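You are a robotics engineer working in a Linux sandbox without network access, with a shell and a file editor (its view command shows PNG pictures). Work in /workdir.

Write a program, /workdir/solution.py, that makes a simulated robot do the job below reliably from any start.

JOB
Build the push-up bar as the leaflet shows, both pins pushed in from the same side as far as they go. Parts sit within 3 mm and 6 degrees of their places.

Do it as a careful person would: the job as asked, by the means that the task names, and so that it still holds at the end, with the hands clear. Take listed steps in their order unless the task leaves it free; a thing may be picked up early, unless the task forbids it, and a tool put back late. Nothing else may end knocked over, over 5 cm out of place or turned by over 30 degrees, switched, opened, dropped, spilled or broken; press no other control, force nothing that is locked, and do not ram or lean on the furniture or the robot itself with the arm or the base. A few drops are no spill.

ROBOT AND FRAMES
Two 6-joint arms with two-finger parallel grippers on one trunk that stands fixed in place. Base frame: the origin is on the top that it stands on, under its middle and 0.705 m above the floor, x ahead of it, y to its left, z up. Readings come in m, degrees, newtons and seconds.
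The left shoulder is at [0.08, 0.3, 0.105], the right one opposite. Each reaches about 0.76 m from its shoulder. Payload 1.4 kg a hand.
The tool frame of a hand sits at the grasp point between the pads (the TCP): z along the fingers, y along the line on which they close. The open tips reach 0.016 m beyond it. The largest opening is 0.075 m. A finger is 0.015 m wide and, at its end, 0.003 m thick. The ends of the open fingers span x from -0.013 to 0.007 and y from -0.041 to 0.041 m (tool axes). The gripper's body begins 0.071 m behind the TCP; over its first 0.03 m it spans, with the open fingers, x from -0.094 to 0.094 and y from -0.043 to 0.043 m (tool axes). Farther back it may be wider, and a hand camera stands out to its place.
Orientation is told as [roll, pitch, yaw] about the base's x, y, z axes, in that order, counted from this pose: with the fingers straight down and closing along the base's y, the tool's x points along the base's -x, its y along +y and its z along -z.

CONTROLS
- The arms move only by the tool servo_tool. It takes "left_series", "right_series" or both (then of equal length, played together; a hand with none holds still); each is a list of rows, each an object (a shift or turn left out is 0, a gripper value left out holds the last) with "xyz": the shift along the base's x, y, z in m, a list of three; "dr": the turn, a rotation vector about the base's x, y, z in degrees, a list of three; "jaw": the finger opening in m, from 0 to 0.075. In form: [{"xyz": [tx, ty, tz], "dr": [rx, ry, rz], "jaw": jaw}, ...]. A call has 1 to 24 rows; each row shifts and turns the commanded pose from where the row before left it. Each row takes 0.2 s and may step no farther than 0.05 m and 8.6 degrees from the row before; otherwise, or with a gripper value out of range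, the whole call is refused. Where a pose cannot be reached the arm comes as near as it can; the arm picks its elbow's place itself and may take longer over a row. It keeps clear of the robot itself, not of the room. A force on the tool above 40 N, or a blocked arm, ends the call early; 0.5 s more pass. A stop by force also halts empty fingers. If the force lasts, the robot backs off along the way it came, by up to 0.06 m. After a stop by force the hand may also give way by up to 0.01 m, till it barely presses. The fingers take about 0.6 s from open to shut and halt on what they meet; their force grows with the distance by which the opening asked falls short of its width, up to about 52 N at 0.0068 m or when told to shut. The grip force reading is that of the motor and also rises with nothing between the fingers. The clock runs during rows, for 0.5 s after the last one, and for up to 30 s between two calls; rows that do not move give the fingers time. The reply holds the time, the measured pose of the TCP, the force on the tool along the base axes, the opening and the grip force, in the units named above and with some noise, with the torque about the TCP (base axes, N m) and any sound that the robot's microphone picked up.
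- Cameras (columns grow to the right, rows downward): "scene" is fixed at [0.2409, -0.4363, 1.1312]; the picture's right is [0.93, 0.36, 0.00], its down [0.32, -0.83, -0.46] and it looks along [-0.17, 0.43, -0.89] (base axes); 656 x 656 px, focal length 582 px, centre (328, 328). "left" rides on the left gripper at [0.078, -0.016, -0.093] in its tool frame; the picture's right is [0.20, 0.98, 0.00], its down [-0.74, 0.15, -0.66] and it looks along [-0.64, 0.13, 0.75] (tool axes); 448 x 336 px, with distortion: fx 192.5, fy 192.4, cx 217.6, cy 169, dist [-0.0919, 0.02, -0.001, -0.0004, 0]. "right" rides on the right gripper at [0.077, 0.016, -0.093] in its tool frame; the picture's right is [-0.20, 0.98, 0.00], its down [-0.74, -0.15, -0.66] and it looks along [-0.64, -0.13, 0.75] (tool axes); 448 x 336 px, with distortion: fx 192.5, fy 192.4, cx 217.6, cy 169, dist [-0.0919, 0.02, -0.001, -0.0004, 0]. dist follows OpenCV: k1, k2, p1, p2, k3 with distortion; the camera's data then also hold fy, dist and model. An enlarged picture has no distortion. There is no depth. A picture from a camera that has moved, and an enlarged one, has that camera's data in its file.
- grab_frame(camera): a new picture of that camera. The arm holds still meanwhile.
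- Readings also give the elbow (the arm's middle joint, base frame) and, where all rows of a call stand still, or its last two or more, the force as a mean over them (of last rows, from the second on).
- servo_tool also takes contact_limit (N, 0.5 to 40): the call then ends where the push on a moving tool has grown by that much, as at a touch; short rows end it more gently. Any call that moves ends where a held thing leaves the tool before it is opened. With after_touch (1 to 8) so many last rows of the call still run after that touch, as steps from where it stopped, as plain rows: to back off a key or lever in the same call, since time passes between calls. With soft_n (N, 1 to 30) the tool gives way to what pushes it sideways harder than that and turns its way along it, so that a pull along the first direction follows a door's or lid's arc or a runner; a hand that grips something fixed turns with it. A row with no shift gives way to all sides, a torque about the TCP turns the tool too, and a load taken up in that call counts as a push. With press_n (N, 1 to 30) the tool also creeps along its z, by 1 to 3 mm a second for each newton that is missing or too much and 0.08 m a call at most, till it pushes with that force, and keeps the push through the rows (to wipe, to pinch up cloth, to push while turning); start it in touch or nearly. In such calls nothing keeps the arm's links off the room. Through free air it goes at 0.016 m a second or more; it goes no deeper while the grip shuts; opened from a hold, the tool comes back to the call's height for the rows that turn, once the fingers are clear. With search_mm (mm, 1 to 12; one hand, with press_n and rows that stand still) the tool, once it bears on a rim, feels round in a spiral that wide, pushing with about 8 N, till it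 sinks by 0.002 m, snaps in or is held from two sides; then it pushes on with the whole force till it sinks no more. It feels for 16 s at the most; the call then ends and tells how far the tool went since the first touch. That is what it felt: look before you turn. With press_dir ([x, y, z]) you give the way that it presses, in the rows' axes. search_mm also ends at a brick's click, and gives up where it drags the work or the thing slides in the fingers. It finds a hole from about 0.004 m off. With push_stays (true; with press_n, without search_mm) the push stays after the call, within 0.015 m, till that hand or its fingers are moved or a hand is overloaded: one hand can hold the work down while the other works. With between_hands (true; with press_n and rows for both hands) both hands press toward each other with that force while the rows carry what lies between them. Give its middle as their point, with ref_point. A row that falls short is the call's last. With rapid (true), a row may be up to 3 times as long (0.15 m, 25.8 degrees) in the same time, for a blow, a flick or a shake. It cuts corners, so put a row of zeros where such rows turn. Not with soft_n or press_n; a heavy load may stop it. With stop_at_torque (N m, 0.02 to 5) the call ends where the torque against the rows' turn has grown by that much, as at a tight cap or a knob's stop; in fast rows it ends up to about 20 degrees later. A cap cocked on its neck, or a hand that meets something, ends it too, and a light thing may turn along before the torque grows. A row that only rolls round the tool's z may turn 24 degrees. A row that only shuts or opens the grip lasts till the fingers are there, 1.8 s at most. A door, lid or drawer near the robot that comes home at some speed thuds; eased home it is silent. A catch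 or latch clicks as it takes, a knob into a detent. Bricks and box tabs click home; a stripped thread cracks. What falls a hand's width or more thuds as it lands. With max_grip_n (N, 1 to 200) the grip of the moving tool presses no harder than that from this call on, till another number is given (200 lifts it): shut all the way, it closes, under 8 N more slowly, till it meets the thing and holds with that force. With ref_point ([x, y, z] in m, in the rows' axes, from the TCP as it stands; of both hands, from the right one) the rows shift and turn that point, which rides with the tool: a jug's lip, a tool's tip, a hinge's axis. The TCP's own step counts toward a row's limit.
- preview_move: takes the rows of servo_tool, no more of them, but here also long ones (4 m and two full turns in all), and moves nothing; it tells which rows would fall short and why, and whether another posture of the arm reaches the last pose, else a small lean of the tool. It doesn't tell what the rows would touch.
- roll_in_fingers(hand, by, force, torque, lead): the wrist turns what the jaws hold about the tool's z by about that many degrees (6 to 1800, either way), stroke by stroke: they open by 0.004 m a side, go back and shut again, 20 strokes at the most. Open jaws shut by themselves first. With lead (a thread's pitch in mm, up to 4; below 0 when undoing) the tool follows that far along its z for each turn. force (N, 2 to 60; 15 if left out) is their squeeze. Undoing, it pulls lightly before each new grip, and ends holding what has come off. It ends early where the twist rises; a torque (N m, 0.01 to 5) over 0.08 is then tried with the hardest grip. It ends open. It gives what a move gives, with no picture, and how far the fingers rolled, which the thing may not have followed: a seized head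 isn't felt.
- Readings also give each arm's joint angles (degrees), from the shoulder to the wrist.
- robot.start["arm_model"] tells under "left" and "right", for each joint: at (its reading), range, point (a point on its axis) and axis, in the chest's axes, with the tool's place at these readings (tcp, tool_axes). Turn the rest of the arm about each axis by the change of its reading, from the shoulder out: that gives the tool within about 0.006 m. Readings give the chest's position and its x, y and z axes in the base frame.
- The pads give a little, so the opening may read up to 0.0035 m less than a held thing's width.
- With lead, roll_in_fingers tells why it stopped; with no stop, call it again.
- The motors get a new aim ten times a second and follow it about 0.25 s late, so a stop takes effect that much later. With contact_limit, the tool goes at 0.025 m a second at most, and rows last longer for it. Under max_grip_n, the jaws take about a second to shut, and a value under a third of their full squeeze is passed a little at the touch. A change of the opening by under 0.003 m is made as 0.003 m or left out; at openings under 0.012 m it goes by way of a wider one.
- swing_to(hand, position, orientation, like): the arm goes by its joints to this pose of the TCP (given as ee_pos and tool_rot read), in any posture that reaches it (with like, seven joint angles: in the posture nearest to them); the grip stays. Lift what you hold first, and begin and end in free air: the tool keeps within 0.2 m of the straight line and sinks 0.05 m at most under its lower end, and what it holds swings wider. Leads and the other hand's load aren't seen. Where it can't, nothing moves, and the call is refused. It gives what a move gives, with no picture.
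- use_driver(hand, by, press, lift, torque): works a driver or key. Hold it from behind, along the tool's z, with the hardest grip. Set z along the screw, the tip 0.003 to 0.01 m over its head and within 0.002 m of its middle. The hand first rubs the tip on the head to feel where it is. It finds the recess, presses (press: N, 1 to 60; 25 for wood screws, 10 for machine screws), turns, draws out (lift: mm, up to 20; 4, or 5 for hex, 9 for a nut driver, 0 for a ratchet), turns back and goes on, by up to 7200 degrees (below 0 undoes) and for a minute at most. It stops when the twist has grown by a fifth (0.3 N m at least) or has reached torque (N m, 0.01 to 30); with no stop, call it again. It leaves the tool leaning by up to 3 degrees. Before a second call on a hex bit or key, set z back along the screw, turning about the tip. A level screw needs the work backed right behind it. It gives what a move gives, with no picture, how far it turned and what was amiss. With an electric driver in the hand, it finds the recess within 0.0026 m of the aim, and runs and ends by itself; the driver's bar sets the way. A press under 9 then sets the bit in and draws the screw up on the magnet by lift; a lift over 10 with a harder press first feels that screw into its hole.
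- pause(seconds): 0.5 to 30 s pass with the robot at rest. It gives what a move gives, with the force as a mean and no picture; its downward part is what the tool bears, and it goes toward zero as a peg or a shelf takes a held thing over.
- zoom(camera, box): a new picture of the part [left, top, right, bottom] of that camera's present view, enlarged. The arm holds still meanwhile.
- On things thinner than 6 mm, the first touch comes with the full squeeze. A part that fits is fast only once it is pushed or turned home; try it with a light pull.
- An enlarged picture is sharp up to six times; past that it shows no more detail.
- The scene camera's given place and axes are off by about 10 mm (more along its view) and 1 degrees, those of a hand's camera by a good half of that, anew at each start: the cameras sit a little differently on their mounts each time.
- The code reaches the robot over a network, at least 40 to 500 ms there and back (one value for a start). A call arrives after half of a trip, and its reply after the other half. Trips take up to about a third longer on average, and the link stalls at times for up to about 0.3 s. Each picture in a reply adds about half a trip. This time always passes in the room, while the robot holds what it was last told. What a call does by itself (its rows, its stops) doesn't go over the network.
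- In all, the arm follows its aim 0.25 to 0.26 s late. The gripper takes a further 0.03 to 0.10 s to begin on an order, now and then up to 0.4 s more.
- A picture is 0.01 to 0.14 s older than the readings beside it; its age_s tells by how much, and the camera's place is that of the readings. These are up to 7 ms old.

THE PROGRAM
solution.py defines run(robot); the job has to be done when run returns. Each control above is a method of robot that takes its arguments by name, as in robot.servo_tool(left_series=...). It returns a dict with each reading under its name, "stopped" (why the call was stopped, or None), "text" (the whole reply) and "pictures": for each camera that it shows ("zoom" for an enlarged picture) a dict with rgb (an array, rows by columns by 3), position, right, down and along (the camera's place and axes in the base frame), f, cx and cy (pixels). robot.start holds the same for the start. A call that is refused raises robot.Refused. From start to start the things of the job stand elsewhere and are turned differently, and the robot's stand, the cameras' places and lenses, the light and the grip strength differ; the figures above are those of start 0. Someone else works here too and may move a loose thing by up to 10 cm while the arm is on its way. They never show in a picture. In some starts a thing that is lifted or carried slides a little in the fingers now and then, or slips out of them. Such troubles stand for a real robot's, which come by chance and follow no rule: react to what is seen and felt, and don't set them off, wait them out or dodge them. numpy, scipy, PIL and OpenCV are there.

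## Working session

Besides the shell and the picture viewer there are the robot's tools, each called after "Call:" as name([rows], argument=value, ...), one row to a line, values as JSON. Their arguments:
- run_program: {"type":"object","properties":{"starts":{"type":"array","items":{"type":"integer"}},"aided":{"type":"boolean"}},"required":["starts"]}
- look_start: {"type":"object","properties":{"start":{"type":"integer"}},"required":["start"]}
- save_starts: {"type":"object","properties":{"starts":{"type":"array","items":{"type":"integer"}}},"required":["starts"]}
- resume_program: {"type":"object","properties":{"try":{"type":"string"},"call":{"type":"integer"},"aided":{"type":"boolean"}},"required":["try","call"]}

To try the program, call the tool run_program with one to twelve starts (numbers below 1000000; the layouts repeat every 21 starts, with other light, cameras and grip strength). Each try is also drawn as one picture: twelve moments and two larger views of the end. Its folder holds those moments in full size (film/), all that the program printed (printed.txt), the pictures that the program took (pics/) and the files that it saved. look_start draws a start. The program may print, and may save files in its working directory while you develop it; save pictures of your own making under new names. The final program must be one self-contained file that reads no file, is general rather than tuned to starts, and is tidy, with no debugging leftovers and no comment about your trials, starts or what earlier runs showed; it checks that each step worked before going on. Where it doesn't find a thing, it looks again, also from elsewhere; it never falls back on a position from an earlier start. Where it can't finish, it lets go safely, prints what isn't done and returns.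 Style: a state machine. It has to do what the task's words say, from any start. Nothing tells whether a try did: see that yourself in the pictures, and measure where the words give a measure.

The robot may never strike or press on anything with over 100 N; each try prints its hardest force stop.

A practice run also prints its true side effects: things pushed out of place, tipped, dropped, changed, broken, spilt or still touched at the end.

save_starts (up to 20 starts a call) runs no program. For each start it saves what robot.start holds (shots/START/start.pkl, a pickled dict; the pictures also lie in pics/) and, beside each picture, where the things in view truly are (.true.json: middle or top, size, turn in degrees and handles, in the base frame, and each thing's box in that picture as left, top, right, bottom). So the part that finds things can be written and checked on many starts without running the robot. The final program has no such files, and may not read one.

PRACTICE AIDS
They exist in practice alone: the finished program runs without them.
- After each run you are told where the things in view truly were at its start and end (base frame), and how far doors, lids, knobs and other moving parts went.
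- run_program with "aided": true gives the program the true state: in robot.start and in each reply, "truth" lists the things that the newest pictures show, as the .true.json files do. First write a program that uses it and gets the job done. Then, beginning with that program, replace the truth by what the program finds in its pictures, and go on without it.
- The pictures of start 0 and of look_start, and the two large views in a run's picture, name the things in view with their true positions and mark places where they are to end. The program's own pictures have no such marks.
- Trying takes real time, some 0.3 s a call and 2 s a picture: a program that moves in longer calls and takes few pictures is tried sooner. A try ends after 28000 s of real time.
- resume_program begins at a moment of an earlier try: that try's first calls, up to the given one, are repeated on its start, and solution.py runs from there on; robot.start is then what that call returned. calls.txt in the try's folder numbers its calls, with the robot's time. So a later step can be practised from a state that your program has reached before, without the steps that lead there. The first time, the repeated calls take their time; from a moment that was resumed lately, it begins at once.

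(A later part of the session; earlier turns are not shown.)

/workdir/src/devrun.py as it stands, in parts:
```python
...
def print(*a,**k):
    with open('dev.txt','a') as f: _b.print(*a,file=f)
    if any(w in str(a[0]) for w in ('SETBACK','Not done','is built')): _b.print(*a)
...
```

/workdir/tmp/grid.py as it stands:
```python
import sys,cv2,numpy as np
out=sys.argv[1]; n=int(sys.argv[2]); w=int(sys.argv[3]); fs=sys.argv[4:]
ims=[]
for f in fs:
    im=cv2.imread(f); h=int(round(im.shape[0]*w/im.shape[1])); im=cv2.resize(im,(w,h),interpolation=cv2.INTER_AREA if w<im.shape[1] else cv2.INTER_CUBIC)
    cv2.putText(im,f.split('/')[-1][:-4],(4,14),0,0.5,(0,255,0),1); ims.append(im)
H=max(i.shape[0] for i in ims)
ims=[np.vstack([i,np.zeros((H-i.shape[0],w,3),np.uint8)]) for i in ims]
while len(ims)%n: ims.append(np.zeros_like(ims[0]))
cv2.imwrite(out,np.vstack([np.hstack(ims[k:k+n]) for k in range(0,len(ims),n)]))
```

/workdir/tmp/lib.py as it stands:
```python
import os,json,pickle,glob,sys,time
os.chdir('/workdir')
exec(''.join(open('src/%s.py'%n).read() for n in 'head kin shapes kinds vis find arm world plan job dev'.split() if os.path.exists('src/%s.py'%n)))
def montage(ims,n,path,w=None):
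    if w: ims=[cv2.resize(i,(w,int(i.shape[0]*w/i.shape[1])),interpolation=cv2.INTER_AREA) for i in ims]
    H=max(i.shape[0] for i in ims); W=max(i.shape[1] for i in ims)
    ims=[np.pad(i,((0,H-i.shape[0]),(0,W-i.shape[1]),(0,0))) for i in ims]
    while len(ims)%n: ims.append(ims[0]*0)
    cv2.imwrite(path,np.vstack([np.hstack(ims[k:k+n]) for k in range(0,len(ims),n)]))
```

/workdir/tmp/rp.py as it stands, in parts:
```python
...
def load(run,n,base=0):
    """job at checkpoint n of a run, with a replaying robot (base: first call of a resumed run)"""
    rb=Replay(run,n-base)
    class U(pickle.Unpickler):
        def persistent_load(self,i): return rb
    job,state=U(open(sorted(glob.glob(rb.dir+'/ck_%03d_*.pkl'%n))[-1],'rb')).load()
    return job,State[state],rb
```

```bash
cd /workdir && cat src/vis.py src/find.py
```

```text
# ---------------------------------------------------------------- pictures

FAINT = 3.0
GAMMA = 2.2


def camera_pose(data):
    axes = np.array([data["right"], data["down"], data["along"]], float).T
    return pose(data["position"], Rotation.from_matrix(axes).as_matrix())


def project(camera, f, centre, points):
    """Pixels and depths of points in the base frame."""
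    local = apply(inv(camera.pose), points)
    depth = np.maximum(local[..., 2], 1e-3)
    return local[..., :2] * (f / depth[..., None]) + centre, local[..., 2]


def doubled(normals):
    """Directions with their angles doubled, so that opposite ones are alike."""
    return np.c_[normals[:, 0] ** 2 - normals[:, 1] ** 2, 2 * normals[:, 0] * normals[:, 1]]


class Picture:
    def __init__(self, data, camera):
        self.camera, self.rgb = camera, np.asarray(data["rgb"])
        self.f, self.centre = data["f"], np.array([data["cx"], data["cy"]]) - 0.5
        self.size = np.array(self.rgb.shape[1::-1])
        values = self.rgb.astype(np.float32)
        self.tone = cv2.GaussianBlur(np.sqrt(values + 12) * 20, (0, 0), 0.8)
        self.light = cv2.GaussianBlur((values / 255) ** GAMMA, (0, 0), 0.8)
        self.fields = {}

    def project(self, points):
        return project(self.camera, self.f, self.centre, points)

    def gloss(self, body):
        """By how many pixels reflections may displace the edges of a body."""
        return body.shape.gloss * self.f / np.linalg.norm((body.pose - self.camera.pose)[:3, 3])

    def shows(self, points, solids, owner=None):
        pixels, depth = self.project(points)
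        shown = ((pixels > 3) & (pixels < self.size - 4)).all(-1) & (depth > 0.02)
        if shown.any():
            shown[shown] = ~solids.hide(self.camera, points[shown], owner)
        return shown

    def outline(self, body, solids, spacing=5.0, whole=False):
        """Points along the visible edges of a body, and their directions, in its own frame.
        With whole, also those beyond the picture's border."""
        edges, where = body.shape.edges, body.pose
        sight = apply(inv(where), self.camera.pose[:3, 3]) - (edges[:, :3] + edges[:, 3:6]) / 2
        sight /= np.linalg.norm(sight, axis=1)[:, None]
        one, two = (edges[:, 6:9] * sight).sum(1), (edges[:, 9:12] * sight).sum(1)
        edges = edges[np.where(edges[:, 12] > 0, one * two < 0, np.maximum(one, two) > 0.08)]
        a, b = edges[:, :3], edges[:, 3:6]
        pixels, depth = self.project(apply(where, [a, b]))
        lengths = np.linalg.norm(pixels[1] - pixels[0], axis=1) * (depth.min(0) > 0.02)
        counts = np.diff(np.round(np.r_[0, np.cumsum(np.minimum(lengths, 1000) / spacing)])).astype(int)
        which = np.repeat(np.arange(len(edges)), counts)
        share = (np.arange(len(which)) - np.repeat(np.cumsum(counts) - counts, counts) + 0.5) / counts[which]
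        points, ways = a[which] + share[:, None] * (b - a)[which], (b - a)[which]
        placed = apply(where, points)
        keep = ~solids.hide(self.camera, placed, body) if whole else self.shows(placed, solids, body)
        return points[keep], ways[keep] / np.linalg.norm(ways[keep], axis=1)[:, None]

    def normals(self, body, points, ways):
        where = body.pose
        pixels = self.project(apply(where, points))[0]
        along = self.project(apply(where, points + 1e-4 * ways))[0] - pixels
        along /= np.maximum(np.linalg.norm(along, axis=1), 1e-9)[:, None]
        return pixels, np.c_[-along[:, 1], along[:, 0]]

    def edges_near(self, pixels, normals, reach):
        """For each pixel, the offset along its normal to the likeliest edge, and its contrast.
        Edges are placed by the light itself, where blur moves them to neither side."""
        span, pitch = math.ceil(reach) + 2, 0.5 if reach < 8 else 1.0
        steps = np.arange(-span, span + 0.1, pitch)
        line = pixels[:, None] + steps[None, :, None] * normals[:, None]
        side = 1.5 * np.c_[normals[:, 1], -normals[:, 0]][:, None]

        def slopes(image):
            profile = sum(cv2.remap(image, (line + k * side).astype(np.float32), None, cv2.INTER_LINEAR,
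                                    borderMode=cv2.BORDER_REPLICATE) for k in (-1, 0, 1))
            return np.linalg.norm(profile[:, 2:] - profile[:, :-2], axis=2) / (6 * pitch)

        slope, contrast = slopes(self.light), slopes(self.tone)[:, 1:-1]
        left, mid, right, steps = slope[:, :-2], slope[:, 1:-1], slope[:, 2:], steps[2:-2]
        contrast *= (mid >= left) & (mid > right)
        best = np.arange(len(pixels)), (contrast / (contrast + 12) * np.exp(-(steps / reach) ** 2)).argmax(1)
        left, mid, right = left[best], mid[best], right[best]
        fine = np.clip(0.5 * (right - left) / np.maximum(2 * mid - left - right, 1e-9), -1, 1)
        return steps[best[1]] + pitch * fine, contrast[best]

    def rivalled(self, points, normals, offsets, solids):
        """Which of the edges found at these offsets from some points may belong to other solids."""
        depth = self.project(points)[1]
        step = normals @ self.camera.pose[:3, :2].T * (depth / self.f)[:, None]
        beside = np.vstack([points + step * (offsets + side)[:, None] for side in (-2, 2)])
        return solids.hide(self.camera, beside).reshape(2, -1).any(0)

    def field(self, shrink):
        """Direction (as a doubled angle) and strength of the edges, in a smaller picture."""
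        if shrink not in self.fields:
            small = cv2.resize(self.tone, None, fx=1 / shrink, fy=1 / shrink, interpolation=cv2.INTER_AREA)
            small = cv2.GaussianBlur(small, (0, 0), 0.7)
            gx, gy = cv2.Scharr(small, -1, 1, 0) / 32, cv2.Scharr(small, -1, 0, 1) / 32
            xx, yy, xy = (gx * gx).sum(2), (gy * gy).sum(2), (gx * gy).sum(2)
            power = xx + yy + 1e-6
            scale = np.sqrt(power) / (np.sqrt(power) + 12) / power
            self.fields[shrink] = np.dstack([xx - yy, 2 * xy]) * scale[..., None]
        return self.fields[shrink]

    def reader(self, field, shrink, covers):
        """A function that reads a shrunk field at pixels; blank outside it and behind the covers."""
        open_view = np.ones(field.shape[:2], np.uint8)
        for body in covers:
            for hull in body.shape.hulls if body is not self.camera else []:
                pixels, depth = self.project(apply(body.pose, hull))
                if depth.min() > 0.01:
                    cv2.fillConvexPoly(open_view, cv2.convexHull((pixels / shrink).astype(np.int32)), 0)
        field = np.pad(field * open_view[..., None], ((1, 1), (1, 1), (0, 0))).astype(np.float32)

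        def read(pixels):
            cells = np.clip((pixels + 0.5) / shrink + 1, 0, np.array(field.shape[1::-1]) - 1).astype(int)
            return field[cells[..., 1], cells[..., 0]]

        return read


def strain(twist, doubt):
    """The squared length of twists, counted in standard deviations."""
    return (twist @ np.linalg.inv(doubt) * twist).sum(-1)


def say(ways):
    """Weights for the edge points of a body, which give each of its three directions about the same say."""
    axes = np.abs(ways).argmax(1)
    return 1 / (np.bincount(axes, minlength=3)[axes] + 15.0)


def explore(picture, bodies, mover, doubt, blockers, chance):
    """Moves a body, within a covariance, to where the edges of the bodies suit a picture best.
    A swarm of guesses is thinned out and scattered anew over ever finer pictures."""
    where, carrier, shrinks = mover.pose, mover in picture.camera.chain(), (6, 6, 4, 4, 3, 3, 2, 2, 1.5, 1.5)
    covers = [body for body in blockers if carrier and mover in body.chain()]
    solids, samples = Solids([body for body in blockers if body not in covers] or bodies), []
    for body in bodies:
        points, ways = picture.outline(body, solids, whole=True)
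        pixels, normals = picture.normals(body, points, ways)
        near = (np.abs(pixels - picture.size / 2) < 0.6 * picture.size).all(1)
        samples += [*np.c_[apply(inv(where) @ body.pose, points[near]), doubled(normals[near]), say(ways[near])]]
    if len(samples) < 8:
        return
    shares = np.cumsum([sample[5] for sample in samples])
    samples = np.array(samples)[np.searchsorted(shares / shares[-1], (np.arange(150) + 0.5) / 150)]
    points, directions = samples[:, :3], samples[:, 3:5] * shares[-1] / 150
    readers = {shrink: picture.reader(picture.field(shrink), shrink, covers) for shrink in set(shrinks)}
    swarm = chance.multivariate_normal(np.zeros(6), doubt, 4000)
    for shrink in shrinks:
        shifts, turns = swarm[:, None, :3], Rotation.from_rotvec(swarm[:, 3:]).as_matrix()
        moved = (points - shifts) @ turns if carrier else points @ turns.transpose(0, 2, 1) + shifts
        score = np.einsum("spc,pc->s", readers[shrink](picture.project(apply(where, moved))[0]), directions)
        best = swarm[np.argsort(0.03 * np.sqrt(strain(swarm, doubt)) - score)[:100]]
        a, b, c = best[chance.integers(len(best), size=(3, 1200))]
        swarm = np.vstack([best, a + 0.6 * (b - c)])
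    mover.local = nudged(mover.local, swarm[0])


def sample(views, blockers, spacing=6.0):
    """For each pair of a picture and a body: its visible edge points, and the solids foreign to it."""
    solids = Solids(blockers)
    rivals = {root: Solids(others) for root in {body.chain()[-1] for _, body in views}
              for others in [[other for other in blockers if root not in other.chain()]] if others}
    return [(picture, body, points, ways, rivals.get(body.chain()[-1])) for picture, body in views
            for points, ways in [picture.outline(body, solids, spacing)] if len(points)]


def pair_up(samples, reach):
    """Gives each sampled point the edge next to it in its picture, and a weight."""
    pairs = []
    for picture, body, points, ways, rivals in samples:
        pixels, normals = picture.normals(body, points, ways)
        offset, contrast = picture.edges_near(pixels, normals, max(reach, picture.gloss(body)))
        weight = (contrast > FAINT) * contrast / (contrast + 10)
        if rivals:
            weight *= ~picture.rivalled(apply(body.pose, points), normals, offset, rivals)
        pairs.append((picture, body, points, pixels + offset[:, None] * normals, normals, weight))
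    return pairs


def settle(pairs, free, priors, tolerance):
    """Moves the free bodies so that paired points near their edges; those that miss by more than
    the tolerance count little. free maps a body to its covariance about its prior pose, which
    gives way to clear evidence. The new covariances are returned."""
    order = list(free)
    for _ in range(2):
        offs = [twist_to(priors[body], body.local) for body in order]
        matrix = block_diag(*(np.linalg.inv(free[body]) / (1 + strain(off, free[body]) / 15)
                              for body, off in zip(order, offs)))
        pull = -matrix @ np.concatenate(offs)
        for picture, body, points, targets, normals, weight in pairs:
            rows, miss = sensitivity(picture, body, points, targets, normals, order)
            trust = weight / (1 + (miss / max(tolerance, picture.gloss(body))) ** 2) ** 2
            matrix += rows.T @ (rows * trust[:, None])
            pull += rows.T @ (miss * trust)
        for body, step in zip(order, np.linalg.solve(matrix, pull).reshape(-1, 6)):
            body.local = nudged(body.local, step)
    covariance = np.linalg.inv(matrix)
    return {body: covariance[6 * k:6 * k + 6, 6 * k:6 * k + 6] for k, body in enumerate(order)}


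def fit(pictures, bodies, free, blockers, reaches=(6, 4, 3, 3, 2, 2), priors=None, spacing=6.0):
    """Draws the edges of the bodies onto the edges of the pictures that are near them."""
    priors = priors or {body: body.local for body in free}
    for round_, reach in enumerate(reaches):
        if round_ % 2 == 0:
            samples = sample(list(itertools.product(pictures, bodies)), blockers, spacing)
        doubts = settle(pair_up(samples, reach), free, priors, 0.3 * reach)
    return doubts


def sensitivity(picture, body, points, targets, normals, order):
    """How edge points move along their normals as the free bodies move, and how far they miss."""
    world = apply(body.pose, points)
    pixels, depth = picture.project(world)
    grade = np.c_[normals * picture.f, -((pixels - picture.centre) * normals).sum(1)]
    grade = (grade / np.maximum(depth, 0.01)[:, None]) @ picture.camera.pose[:3, :3].T
    rows = np.zeros((len(world), 6 * len(order)))
    for sign, chain in ((1, body.chain()), (-1, picture.camera.chain())):
        for link in chain:
            if link in order:
                k, where = 6 * order.index(link), link.pose
                rows[:, k:k + 3] += sign * grade @ where[:3, :3]
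                rows[:, k + 3:k + 6] += sign * np.cross(world - where[:3, 3], grade) @ where[:3, :3]
    return rows, ((targets - pixels) * normals).sum(1)


def evidence(pictures, bodies, blockers):
    """For each picture and each body that it shows: how surely each of the body's visible edge
    points lies on an edge, and their weights."""
    solids, found = Solids(blockers), {}
    for picture, body in itertools.product(pictures, bodies):
        points, ways = picture.outline(body, solids)
        if len(points):
            slack = max(1.3, 1.3 * picture.gloss(body))
            offset, contrast = picture.edges_near(*picture.normals(body, points, ways), slack + 1.7)
            found[picture, body] = np.exp(-(offset / slack) ** 4) * np.clip(contrast / 3 - 0.7, 0, 1), say(ways)
    return found


def agreement(marks):
    """The weighted share of hits in some evidence."""
    return sum(hits @ weights for hits, weights in marks) / (sum(weights.sum() for _, weights in marks) + 1e-9)


def support(pictures, bodies, blockers):
    """The share of the bodies' visible edge points that lie on an edge, and their number."""
    hits = np.concatenate([[], *(hits for hits, _ in evidence(pictures, bodies, blockers).values())])
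    return hits.sum() / max(len(hits), 1), len(hits)


class Match:
    """Fits free bodies so that some bodies suit some pictures. What a picture then does not bear
    out is sought in that picture alone, ever more widely, and the fit is redone with what is found."""
    SEARCHES = [(1.0, 0.88), (2.0, 0.82), (3.0, 0.76), (1.5, 0.66), (4.0, 0.6), (5.0, 0.5)]    # width, fair share
    SURPRISE = spread(3, 0.8)       # how far a body is sought beyond its covariance

    def __init__(self, pictures, bodies, free, blockers, fixed=()):
        self.pictures, self.bodies, self.free, self.blockers = pictures, bodies, free, blockers
        self.priors = {body: body.local for body in free}
        self.chance, self.merit = np.random.default_rng(0), -math.inf
        self.refine((6, 4, 3, 3, 2, 2))
        movers = [body for body in free if body not in fixed]
        for (width, fair), picture, mover in itertools.product(self.SEARCHES, pictures, movers):
            carrier = mover in picture.camera.chain()
            group = [body for body in bodies if (mover in body.chain()) != carrier]
            marks = [self.evidence[picture, body] for body in group if (picture, body) in self.evidence]
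            if sum(len(hits) for hits, _ in marks) > 12 and agreement(marks) < fair:
                self.search(picture, group, mover, width, agreement(marks))

    def refine(self, reaches):
        """Fits everything at once, and keeps the outcome if it is the best so far."""
        doubts = fit(self.pictures, self.bodies, self.free, self.blockers, reaches, self.priors)
        found = evidence(self.pictures, self.bodies, self.blockers)
        merit = sum(max(0, (hits - 0.45) @ weights) for hits, weights in found.values()) - 0.06 * sum(
            math.log(1 + strain(twist_to(self.priors[body], body.local), doubt) / 15)
            for body, doubt in self.free.items())
        if merit > self.merit:
            self.merit, self.doubts, self.evidence = merit, doubts, found
            self.best = {body: body.local for body in self.free}
        for body, local in self.best.items():
            body.local = local

    def search(self, picture, group, mover, width, before):
        leeway = width ** 2 * (self.free[mover] + self.SURPRISE)
        explore(picture, group, mover, leeway, self.blockers, self.chance)
        fit([picture], group, {mover: leeway}, self.blockers, (3, 3, 2, 2))
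        better = agreement(evidence([picture], group, self.blockers).values()) > max(before + 0.04, 0.5)
        views = [(picture, body) for body in group]
        pairs = pair_up(sample(views, self.blockers), 2) if better else []
        mover.local = self.best[mover]
        if better:
            sure = [view for view, marks in self.evidence.items() if view not in views and agreement([marks]) > 0.65]
            pairs += pair_up(sample(sure, self.blockers), 2)
            for tolerance in (1000, 1000, 3):
                settle(pairs, self.free, self.priors, tolerance)
            self.refine((3, 3, 2, 2))

# ------------------------------------------------------------------ finding

def likeness(colours, kind):
    """How well colours suit a kind of thing, from 0 to 1."""
    red, green, blue = np.moveaxis(np.log(colours.astype(np.float32) + 4), -1, 0)
    tint = np.stack([red - green, blue - green, green - math.log(128)], -1)
    return np.exp(-0.5 * (((tint - kind.tint[:3]) / kind.tint[3:]) ** 2).sum(-1))


def inner_points(thing):
    """Points within the first solid of a thing, where its colour shows."""
    hull = thing.shape.hulls[0]
    return np.random.default_rng(0).dirichlet(np.full(len(hull), 2.5 / len(hull)), 24) @ hull


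def colour_match(picture, thing, blockers):
    points = apply(thing.pose, inner_points(thing))
    points = points[picture.shows(points, Solids([body for body in blockers if body is not thing]))]
    if not len(points):
        return 0.0
    u, v = np.round(picture.project(points)[0]).astype(int).T
    return float(likeness(picture.rgb[v, u], thing.kind).mean())


def propose(picture, thing, centre, radius, ground, covers, count=6):
    """The likeliest resting poses of a thing within a radius of a point, best first.
    ground gives the height of the surface under points."""
    probe = Body(thing.name, thing.shape)
    size = np.linalg.norm(probe.cloud()[:, :2], axis=1).max().clip(0.05)
    pixel = np.linalg.norm(picture.camera.pose[:3, 3] - [*centre[:2], 0]) / picture.f
    shrink = max(1, round(max(radius / 90, size / 40) / pixel))
    edges, step = picture.field(shrink), 1.3 * shrink * pixel
    colours = cv2.resize(picture.rgb, edges.shape[1::-1], interpolation=cv2.INTER_AREA)
    read = picture.reader(np.dstack([edges, likeness(colours, thing.kind)]), shrink, covers)
    marks = np.arange(-radius, radius, step)
    spots = corners(marks, marks, [0])
    spots = spots[np.hypot(*spots[:, :2].T) < radius] + [*centre[:2], 0]
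    spots[:, 2] = ground(spots)

    def votes(at, points):
        return read(picture.project(at[:, None] + points)[0])

    patch = corners(*[np.linspace(-size / 3, size / 3, 4)] * 2, [0.01])
    spots = spots[votes(spots, patch)[..., 2].max(1) > 0.25]
    found, inside = [], inner_points(thing)
    yaws = np.arange(0, 360, math.degrees(1.5 * step / size)) if len(spots) else []
    for resting, yaw in itertools.product(thing.kind.restings, yaws):
        lying = spin(EZ, yaw) @ resting
        probe.local = shifted(lying, spots.mean(0))
        points, ways = picture.outline(probe, Solids([probe]), size / pixel / 6, whole=True)
        direction = doubled(picture.normals(probe, points, ways)[1])
        score = np.einsum("spc,pc->s", votes(spots, apply(lying, points))[..., :2], direction) / len(points)
        best = np.argsort(-score)[:len(spots) // 30 + 5]
        score = score[best] + 0.4 * votes(spots[best], apply(lying, inside))[..., 2].mean(1)
        found.append((score.max(), shifted(lying, spots[best[score.argmax()]])))
    chosen = []
    for _, where in sorted(found, key=lambda item: -item[0]):
        if all(distance > 0.01 or angle > 12 for distance, angle in
               (gap(where, nearest_twin(thing.kind, other, where)) for other in chosen)):
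            chosen.append(where)
        if len(chosen) == count:
            break
    return chosen
```

```bash
cd /workdir && sed -n '/CHOOSE #10/,$p' runs/018_start18/dev.txt | cut -c1-260 | head -70; ls runs/018_start18/*.pkl; cat tmp/p1.py; cat tmp/rp.py; grep -c . tmp/p5.out; grep -n FAIL tmp/p5.out | cut -c1-200
```

```text
CHOOSE #105 t=161
  plan left pin -> spot z in part (0.9 0.0 -0.5) 1s
FETCH #105 t=161
   #109 [l t87/248 p88/67] [s t93/388 p96/52 p94/63] dL(0.1 -1.3 -1.6 -0.0 0.5 0.3) ERRsol(-0.1 0.7 1.6) 1s
   #112 [l t88/222 p89/66] [s t92/358 p95/63] ERRsol(-0.1 0.7 1.6) 0s
  SETBACK #115 Setback the left arm was stopped: stopped in row 6 (left hand): the held thing left the tool; the commanded pose is now the measured one
RECOVER #115 t=178
SURVEY #117 t=180
   find#130 pin scene (426.7 266.2 0.0) -> None 5s
   find#134 pin scene (460.0 300.0 0.0) -> None 5s
   find#137 pin scene (460.0 120.0 0.0) -> None 3s
   find#140 pin scene (280.0 300.0 0.0) -> (430.1 297.3 0.6)(0.8 0.6 0.1) 0.66 3s
   [('sole', '(150.9 -53.3 24.1)', 30.4), ('tray', '(428.9 200.2 -0.1)', 38.4)] [True, True, True, False, False]  ERRsol(-0.1 0.7 1.6) ERRpin(-11.5 19.2 -41.8)
CHOOSE #140 t=186
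  SETBACK #140 Setback no way to bring the pin to its place
RECOVER #140 t=186
SURVEY #140 t=186
   [('sole', '(150.9 -53.3 24.1)', 30.4), ('tray', '(428.9 200.2 -0.1)', 38.4)] [True, True, True, False, False]  ERRsol(-0.1 0.7 1.6) ERRpin(-11.5 19.2 -41.8)
CHOOSE #148 t=186
  SETBACK #148 Setback no way to bring the pin to its place
RECOVER #148 t=186
SURVEY #148 t=186
   [('sole', '(150.9 -53.3 24.1)', 30.4), ('tray', '(428.9 200.2 -0.1)', 38.4)] [True, True, True, False, False]  ERRsol(-0.1 0.7 1.6) ERRpin(-11.5 19.2 -41.8)
CHOOSE #156 t=186
  SETBACK #156 Setback no way to bring the pin to its place
RECOVER #156 t=186
SURVEY #156 t=186
   [('sole', '(150.9 -53.3 24.1)', 30.4), ('tray', '(428.9 200.2 -0.1)', 38.4)] [True, True, True, False, False]  ERRsol(-0.1 0.7 1.6) ERRpin(-11.5 19.2 -41.8)
CHOOSE #164 t=186
  SETBACK #164 Setback no way to bring the pin to its place
RECOVER #164 t=186
SURVEY #164 t=186
   [('sole', '(150.9 -53.3 24.1)', 30.4), ('tray', '(428.9 200.2 -0.1)', 38.4)] [True, True, True, False, False]  ERRsol(-0.1 0.7 1.6) ERRpin(-11.5 19.2 -41.8)
CHOOSE #172 t=186
  SETBACK #172 Setback no way to bring the pin to its place
runs/018_start18/ck_009_SURVEY.pkl
runs/018_start18/ck_017_CHOOSE.pkl
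runs/018_start18/ck_029_CARRY.pkl
runs/018_start18/ck_032_ENTER.pkl
runs/018_start18/ck_042_PUSH.pkl
runs/018_start18/ck_048_CHOOSE.pkl
runs/018_start18/ck_058_CARRY.pkl
runs/018_start18/ck_060_ENTER.pkl
runs/018_start18/ck_064_PUSH.pkl
runs/018_start18/ck_071_CHOOSE.pkl
runs/018_start18/ck_082_CARRY.pkl
runs/018_start18/ck_085_ENTER.pkl
runs/018_start18/ck_091_PUSH.pkl
runs/018_start18/ck_105_CHOOSE.pkl
runs/018_start18/ck_115_RECOVER.pkl
runs/018_start18/ck_117_SURVEY.pkl
runs/018_start18/ck_140_CHOOSE.pkl
runs/018_start18/ck_140_RECOVER.pkl
runs/018_start18/ck_140_SURVEY.pkl
runs/018_start18/ck_148_CHOOSE.pkl
runs/018_start18/ck_148_RECOVER.pkl
runs/018_start18/ck_148_SURVEY.pkl
runs/018_start18/ck_156_CHOOSE.pkl
runs/018_start18/ck_156_RECOVER.pkl
runs/018_start18/ck_156_SURVEY.pkl
runs/018_start18/ck_164_CHOOSE.pkl
runs/018_start18/ck_164_RECOVER.pkl
runs/018_start18/ck_164_SURVEY.pkl
runs/018_start18/ck_172_CHOOSE.pkl
runs/018_start18/log.pkl
exec(open('/workdir/tmp/lib.py').read())
def setup(i,shift=(0,0),dyaw=0):
    class R:
        start=pickle.load(open(f'shots/{i}/start.pkl','rb'))
        class Refused(Exception): pass
    tr={o['name']:o for o in json.load(open(f'shots/{i}/pics/000_scene.true.json'))['things']}
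    j=Job(R); w=j.world
    w.sole.local=pose(np.r_[np.add(tr['bar sole']['centre'][:2],shift),.024],turn(EZ,tr['bar sole']['yaw']+dyaw)); w.tray.local=pose(tr['bar tray']['centre'][:2]+[0],turn(EZ,tr['bar tray']['yaw']))
    w.known|={w.sole,w.tray}
    for a in w.arms.values():
        a.swing=lambda path,a=a:a.stands_at(forward(a.hand,np.array(path[-1])))
        a.stands_at(forward(a.hand,np.array(PARKING[a.hand][0],float)))
    j.map_table()
    return j
def lean(g): return round(math.degrees(math.atan2(-g.pose[2,0],-g.pose[2,2])))
def simulate(j,stop=None):
    out=''
    for _ in range(12):
        try:
            if j.choose() is State.INSPECT: break
            a,p=j.arm,j.part
            pl=[x for x in j.planners(p) if x.arm is a][0]; r0=pl.pick(p.kind,p.pose,j.grasp)[0]; r,tw=pl.put(j.target,j.grasp)
            out+=' |%s%s%s %d %.1f %.1f'%('R:' if a.hand=='right' else '',p.name[:3],'' if j.target in j.seats else '*',lean(j.grasp),r0,r)
            a.width=j.grasp.width+SPARE
            j.travel(a,p.pose@j.grasp.pose@pose(-BACK_OFF*EZ)); a.stands_at(p.pose@j.grasp.pose); p.place(p.pose,a.hold); a.width=j.grasp.width
            a.stands_at(shifted(a.tool.pose,LIFT*EZ)); j.hover(j.target)
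            if j.target in j.pin_seats:
                j.world.look=lambda arms,*a:setattr(arms[0].drift,'q',arms[0].q)
                t=j.target
                if not j.watch():
                    j.sight=lambda:0; j.play=None; j.show_pin(); out+=' B' if j.play is STEADY else ' NOSHOW'
                if len(j.lookers)<2: pass
                else:
                    c=apply(inv(j.target.body.pose),j.helper.camera.pose[:3,3]); d=np.linalg.norm(c); out+=' W(d%.2f ax%.1f el%d)'%(d,c[2]/d,math.degrees(math.asin((j.helper.camera.pose[2,3]-.102)/d)))
                if j.target is not t: j.park(j.helper); j.hover(t)
                if j.target.body.local[1,3]>0: out+=' +side'
            a.stands_at(j.tool_at(j.target.back(0))@pose(-BACK_OFF*EZ)); j.target.take(p); a.width=j.grasp.width+SPARE
            if j.target in j.seats: j.target.part=p
            j.park(j.helper)
            if stop and stop(j): break
        except Setback as e: out+=' FAIL %s'%e; break
    return out
if __name__=='__main__':
  for i in map(int,sys.argv[1:]):
    j=setup(i); t0=time.time()
    print('%2d'%i+simulate(j),'%.0fs'%(time.time()-t0),flush=True)
"""replay helpers"""
exec(open('/workdir/tmp/lib.py').read())
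import types
_m=types.ModuleType('_sol'); sys.modules['_sol']=_m
for _k,_v in list(globals().items()):
    if isinstance(_v,type): setattr(_m,_k,_v)
class Replay:
    class Refused(Exception): pass
    def __init__(self,run,at=0):
        self.dir=glob.glob('runs/%03d_*'%run)[0] if isinstance(run,int) else run
        self.log=pickle.load(open(self.dir+'/log.pkl','rb'))
        js=sorted(glob.glob(self.dir+'/pics/*.json')); pool=[(j,json.load(open(j))) for j in js if 'true' not in j]
        self.files={}
        for i,(name,kw,r) in enumerate(self.log):
            for k,p in r.get('pictures',{}).items():
                for j,d in pool:
                    if j.endswith('_%s.json'%k) and abs(d['f']-p['f'])<.02 and abs(d['cx']-p['cx'])<.02 and np.abs(np.subtract(d['position'],p['position'])).max()<1e-4:
                        self.files[i,k]=j[:-5]+'.png'; pool.remove((j,d)); break
        self.n=at; self.start=self.reply(0)
    def reply(self,i):
        r=dict(self.log[i][2]); r['pictures']={k:dict(p,rgb=cv2.imread(self.files[i,k])[:,:,::-1].copy()) for k,p in r.get('pictures',{}).items() if (i,k) in self.files}
        return r
    def __getattr__(self,name):
        if name.startswith('__'): raise AttributeError(name)
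        def f(**kw):
            self.n+=1
            assert self.log[self.n][0]==name,(self.n,self.log[self.n][0],name)
            return self.reply(self.n)
        return f
def load(run,n,base=0):
    """job at checkpoint n of a run, with a replaying robot (base: first call of a resumed run)"""
    rb=Replay(run,n-base)
    class U(pickle.Unpickler):
        def persistent_load(self,i): return rb
    job,state=U(open(sorted(glob.glob(rb.dir+'/ck_%03d_*.pkl'%n))[-1],'rb')).load()
    return job,State[state],rb
80
14:13 [-0.024, -0.063] -3.1 [ 142. -146.]  |upr 36 1.0 1.0 FAIL the place for the upright is out of reach 0s
18:17 [-0.08, -0.048] 6.8 [  72. -120.]  |upr* -54 0.9 1.0 |upr 63 1.0 0.3 |upr 27 1.0 1.0 |gri 24 1.0 1.0 |pin* -60 0.4 0.6 |pin 97 1.0 0.0 FAIL the place for the pin is out of reach 46s
30: 9 [-0.001, -0.078] -8.7 [ 168. -124.]  |upr 27 1.0 1.0 FAIL the place for the upright is out of reach 0s
44: 3 [-0.049, -0.068] -14.0 [ 162. -109.]  |upr 45 1.0 0.8 |upr 27 1.0 1.0 |gri 0 0.9 0.9 FAIL no way to bring the pin to its place 4s
50: 9 [-0.042, -0.077] -10.1 [ 127. -123.]  |upr 36 1.0 1.0 |upr 27 1.0 1.0 |gri 24 1.0 1.0 |pin* 60 1.0 1.0 |pin 111 0.8 0.1 FAIL the place for the pin is out of reach 47s
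58:17 [-0.078, -0.011] 1.2 [ 74. -83.]  |upr* -45 1.0 1.0 |upr 63 1.0 0.3 |upr 27 1.0 1.0 |gri -12 1.0 1.0 |pin* -60 0.4 0.6 FAIL no clear way for the left arm 26s
64: 3 [-0.034, -0.087] -4.3 [ 177. -128.]  |upr 36 1.0 1.0 |upr 27 1.0 1.0 |gri -12 0.9 0.9 FAIL no way to bring the pin to its place 3s
66: 5 [-0.053, -0.046] -12.0 [107. -90.]  |upr -36 0.9 1.0 FAIL no clear way for the left arm 0s
70: 9 [-0.014, -0.094] -13.5 [ 155. -140.]  |upr 36 1.0 1.0 FAIL the place for the upright is out of reach 0s
78:17 [-0.092, -0.032] -14.9 [  60. -104.]  FAIL no way to bring the upright to its place 0s
79:18 [-0.022, -0.096] 7.9 [ 129. -150.]  |upr 36 1.0 1.0 FAIL the place for the upright is out of reach 0s
```

```bash
cd /workdir && sed -n '/FETCH #20/,/ENTER/p' runs/018_start8/dev.txt | cut -c1-240 | head -40; sed -n '1,25p' runs/018_start8/dev.txt | cut -c1-240; sed -n '108,120p' runs/018_start18/calls.txt | cut -c1-200; ls runs/018_start18/ runs/018_start8 | grep -v pkl | tr '\n' ' '; python tmp/grid.py tmp/g.jpg 2 700 runs/018_start18/find_140.jpg runs/018_start18/look_112.jpg
```

```text
WAKE #0 t=0
  mounts ['(5.8 1.1 0.7 -0.3 0.2 0.2)', '(1.1 -2.5 2.0 0.2 0.1 0.5)']
SURVEY #9 t=8
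   find#11 sole scene (335.0 80.0 55.0) -> (252.9 50.9 22.9)(0.0 0.0 1.0) 0.99 2s
   find#12 tray scene (335.0 80.0 55.0) -> (488.3 268.0 -2.6)(0.0 0.0 1.0) 0.88 3s
   confirm#14 upright True (0.5 1.0 0.3 0.1 -0.0 -0.5)
   [('sole', '(253.2 50.9 24.0)', 22.4), ('tray', '(488.9 267.7 -0.0)', 44.0)] [False, False, False, False, False]  ERRsol(0.2 -0.1 1.5)
CHOOSE #17 t=8
  plan left upright -> first upright z in part (0.2 0.0 -1.0) 0s
FETCH #17 t=8
   #21 [l s100/90 t80/124 u95/106 g85/44] [s s99/107 t92/289 u98/38 u95/154 g88/180 p98/30 p95/31] dL(-2.5 6.4 2.1 -2.4 0.9 0.6) 1s
   #24 [l t93/194 u86/199 u95/53 g89/139] [s s99/154 t83/312 u98/68 u98/88 g80/220] dL(3.1 -2.3 -1.8 -0.3 0.2 0.3) dupri(0.3 1.4 4.2 -7.9 -0.8 1.2) 2s
   #27 [l t14/213 u25/130 u64/17 g21/147] [s s99/135 t83/342 u14/143 u89/221 g60/222] ERRupr(12.0 -8.9 -0.7) MISSING upright 4s
  SETBACK #27 Setback not seen as expected: upright
RECOVER #27 t=48
  SETBACK #28 Setback the left arm was stopped: stopped in row 6 (left hand): the held thing left the tool; the commanded pose is now the measured one
RECOVER #28 t=56
SURVEY #29 t=57
   confirm#34 upright False (0.0 0.0 0.0 0.0 0.0 0.0)
   find#40 upright scene (374.5 235.4 0.0) -> (307.3 318.5 18.5)(0.3 -0.9 0.3) 0.57 17s
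   [('sole', '(253.2 50.9 24.0)', 22.5), ('tray', '(489.0 267.7 0.0)', 44.0)] [False, False, False, False, False]  ERRsol(0.2 -0.1 1.5) ERRupr(-6.2 15.0 -8.7)
CHOOSE #40 t=62
  plan left upright -> first upright z in part (0.0 0.7 -0.7) 0s
FETCH #40 t=62
   #44 [l t76/175 u53/126 u89/178] dL(-0.8 2.9 -0.1 -0.9 0.2 -0.2) dupri(25.0 -0.9 -0.8 -1.6 -6.4 2.7) ERRupr(-13.1 7.1 -11.3) 3s
108 168.9 s zoom
109 169.1 s zoom
110 172.2 s servo_tool
111 172.3 s zoom
112 172.6 s zoom
113 174.5 s servo_tool
114 175.5 s servo_tool
115 177.8 s servo_tool
116 178.7 s swing_to
117 179.8 s servo_tool
118 185.3 s servo_tool
119 186.4 s servo_tool
120 186.5 s grab_frame
runs/018_start18/: calls.txt dev.txt film film.png find_011.jpg find_012.jpg find_140.jpg look_022.jpg look_024.jpg look_026.jpg look_032.jpg look_034.jpg look_037.jpg look_040.jpg look_042.jpg look_044.jpg look_048.jpg look_052.jpg look_055.jpg look_060.jpg look_062.jpg look_064.jpg look_066.jpg look_071.jpg look_076.jpg look_079.jpg look_085.jpg look_088.jpg look_091.jpg look_094.jpg look_097.jpg look_100.jpg look_105.jpg look_109.jpg look_112.jpg pics printed.txt solution.py  runs/018_start8: calls.txt dev.txt film film.png find_011.jpg find_012.jpg find_040.jpg find_059.jpg look_021.jpg look_024.jpg look_027.jpg look_044.jpg look_046.jpg look_064.jpg look_067.jpg look_074.jpg look_077.jpg look_081.jpg look_084.jpg look_088.jpg look_091.jpg look_094.jpg look_099.jpg look_102.jpg look_104.jpg look_110.jpg look_112.jpg look_114.jpg look_116.jpg look_121.jpg look_125.jpg look_128.jpg look_134.jpg look_137.jpg look_141.jpg look_145.jpg look_148.jpg look_151.jpg look_154.jpg look_157.jpg look_162.jpg look_167.jpg look_170.jpg look_177.jpg look_180.jpg look_186.jpg look_188.jpg look_190.jpg look_201.jpg look_203.jpg look_206.jpg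 look_209.jpg look_211.jpg look_213.jpg look_215.jpg look_217.jpg look_219.jpg look_223.jpg look_226.jpg look_229.jpg look_235.jpg look_238.jpg look_244.jpg look_248.jpg look_251.jpg look_259.jpg look_262.jpg look_266.jpg look_271.jpg look_275.jpg look_279.jpg look_283.jpg look_287.jpg look_291.jpg look_297.jpg pics printed.txt solution.py 
```

View /workdir/tmp/g.jpg

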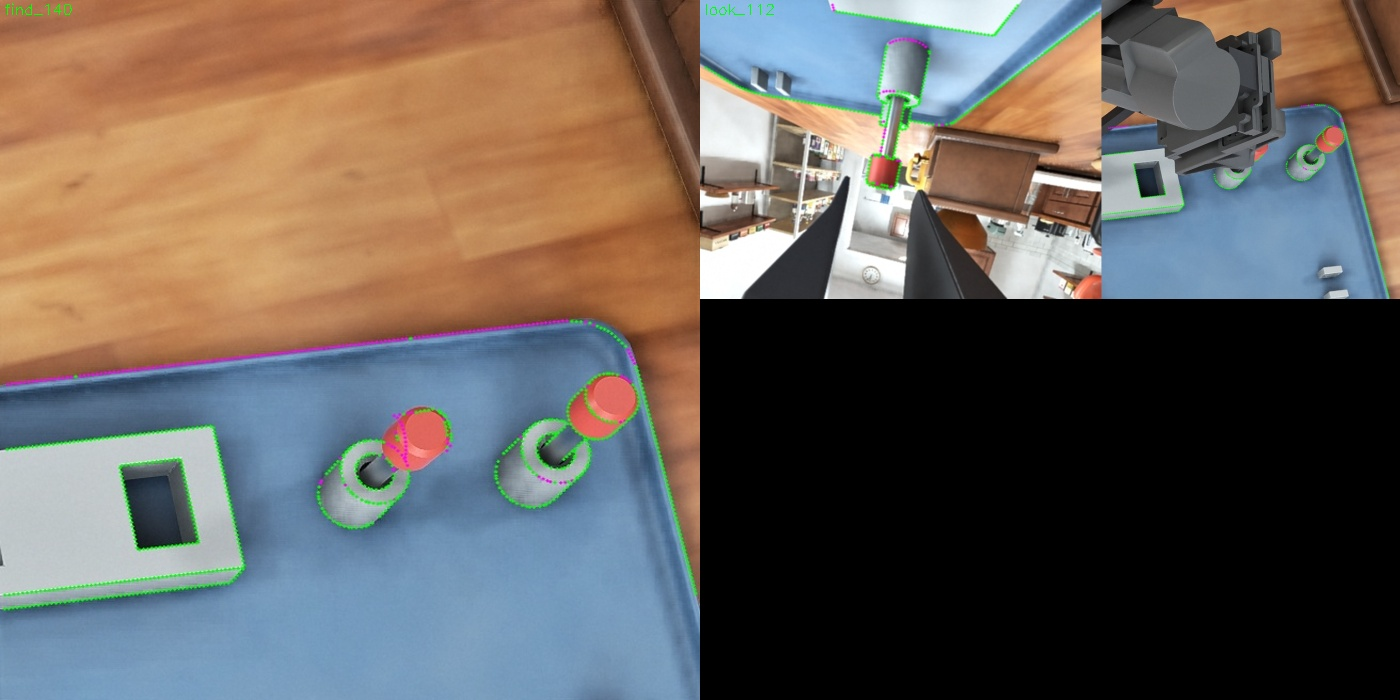

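```bash
cd /workdir && python tmp/grid.py tmp/g.jpg 1 1200 runs/018_start8/look_024.jpg runs/018_start8/look_027.jpg; python - <<'E'
import pickle
for run,rng in (('018_start8',range(21,31)),('018_start18',range(110,118))):
    L=pickle.load(open(f'runs/{run}/log.pkl','rb'))
    for i in rng:
        n,kw,r=L[i]
        if n!='zoom': print(i,n,len(kw.get('left_series',[])),[x.get('jaw') for x in kw.get('left_series',[]) if 'jaw' in x],r.get('clock'),r.get('left_ee_pos'),r.get('left_wrist_force'),r.get('left_grip_width'),r.get('left_gripper_force'),r.get('stopped'), [l for l in r['text'].split('\n') if 'sound' in l or 'heard' in l])
E
```

```text
22 servo_tool 13 [] 42.2 [0.3689, 0.225, 0.1377] [-2.8, 0.1, 6.6] 0.07 0.0 None []
25 servo_tool 8 [] 47.8 [0.3342, 0.2507, 0.1052] [-2.9, 1.8, 8.9] 0.0706 2.8 None []
28 servo_tool 10 [] 55.7 [0.3443, 0.2402, 0.1194] [0.1, -0.3, 0.1] 0.0701 0.2 stopped in row 6 (left hand): the held thing left the tool; the commanded pose is now the measured one []
29 swing_to 0 [] 56.8 [0.3442, 0.2406, 0.1194] [0.4, -0.1, -0.1] 0.07 0.5 None []
30 servo_tool 21 [] 62.0 [0.2453, 0.5128, 0.2519] [0.1, -1.3, 2.2] 0.07 0.2 None []
110 servo_tool 8 [] 172.2 [0.41, 0.2598, 0.0804] [-0.5, -1.8, 3.9] 0.038 0.1 None []
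113 servo_tool 5 [] 174.5 [0.4228, 0.2674, 0.0697] [-2.0, -0.1, 2.8] 0.038 0.0 None []
114 servo_tool 1 [0.0] 175.5 [0.4231, 0.2672, 0.0698] [-1.1, -1.5, 3.2] 0.0168 54.4 None []
115 servo_tool 8 [] 177.8 [0.4246, 0.2665, 0.111] [0.1, -0.4, 0.0] 0.0 41.7 stopped in row 6 (left hand): the held thing left the tool; the commanded pose is now the measured one []
116 swing_to 0 [] 178.7 [0.4246, 0.2663, 0.111] [0.6, -0.2, 1.0] 0.0 41.7 None []
117 servo_tool 1 [0.038] 179.8 [0.4246, 0.2662, 0.111] [-0.3, 0.0, -0.6] 0.038 0.0 None []
```

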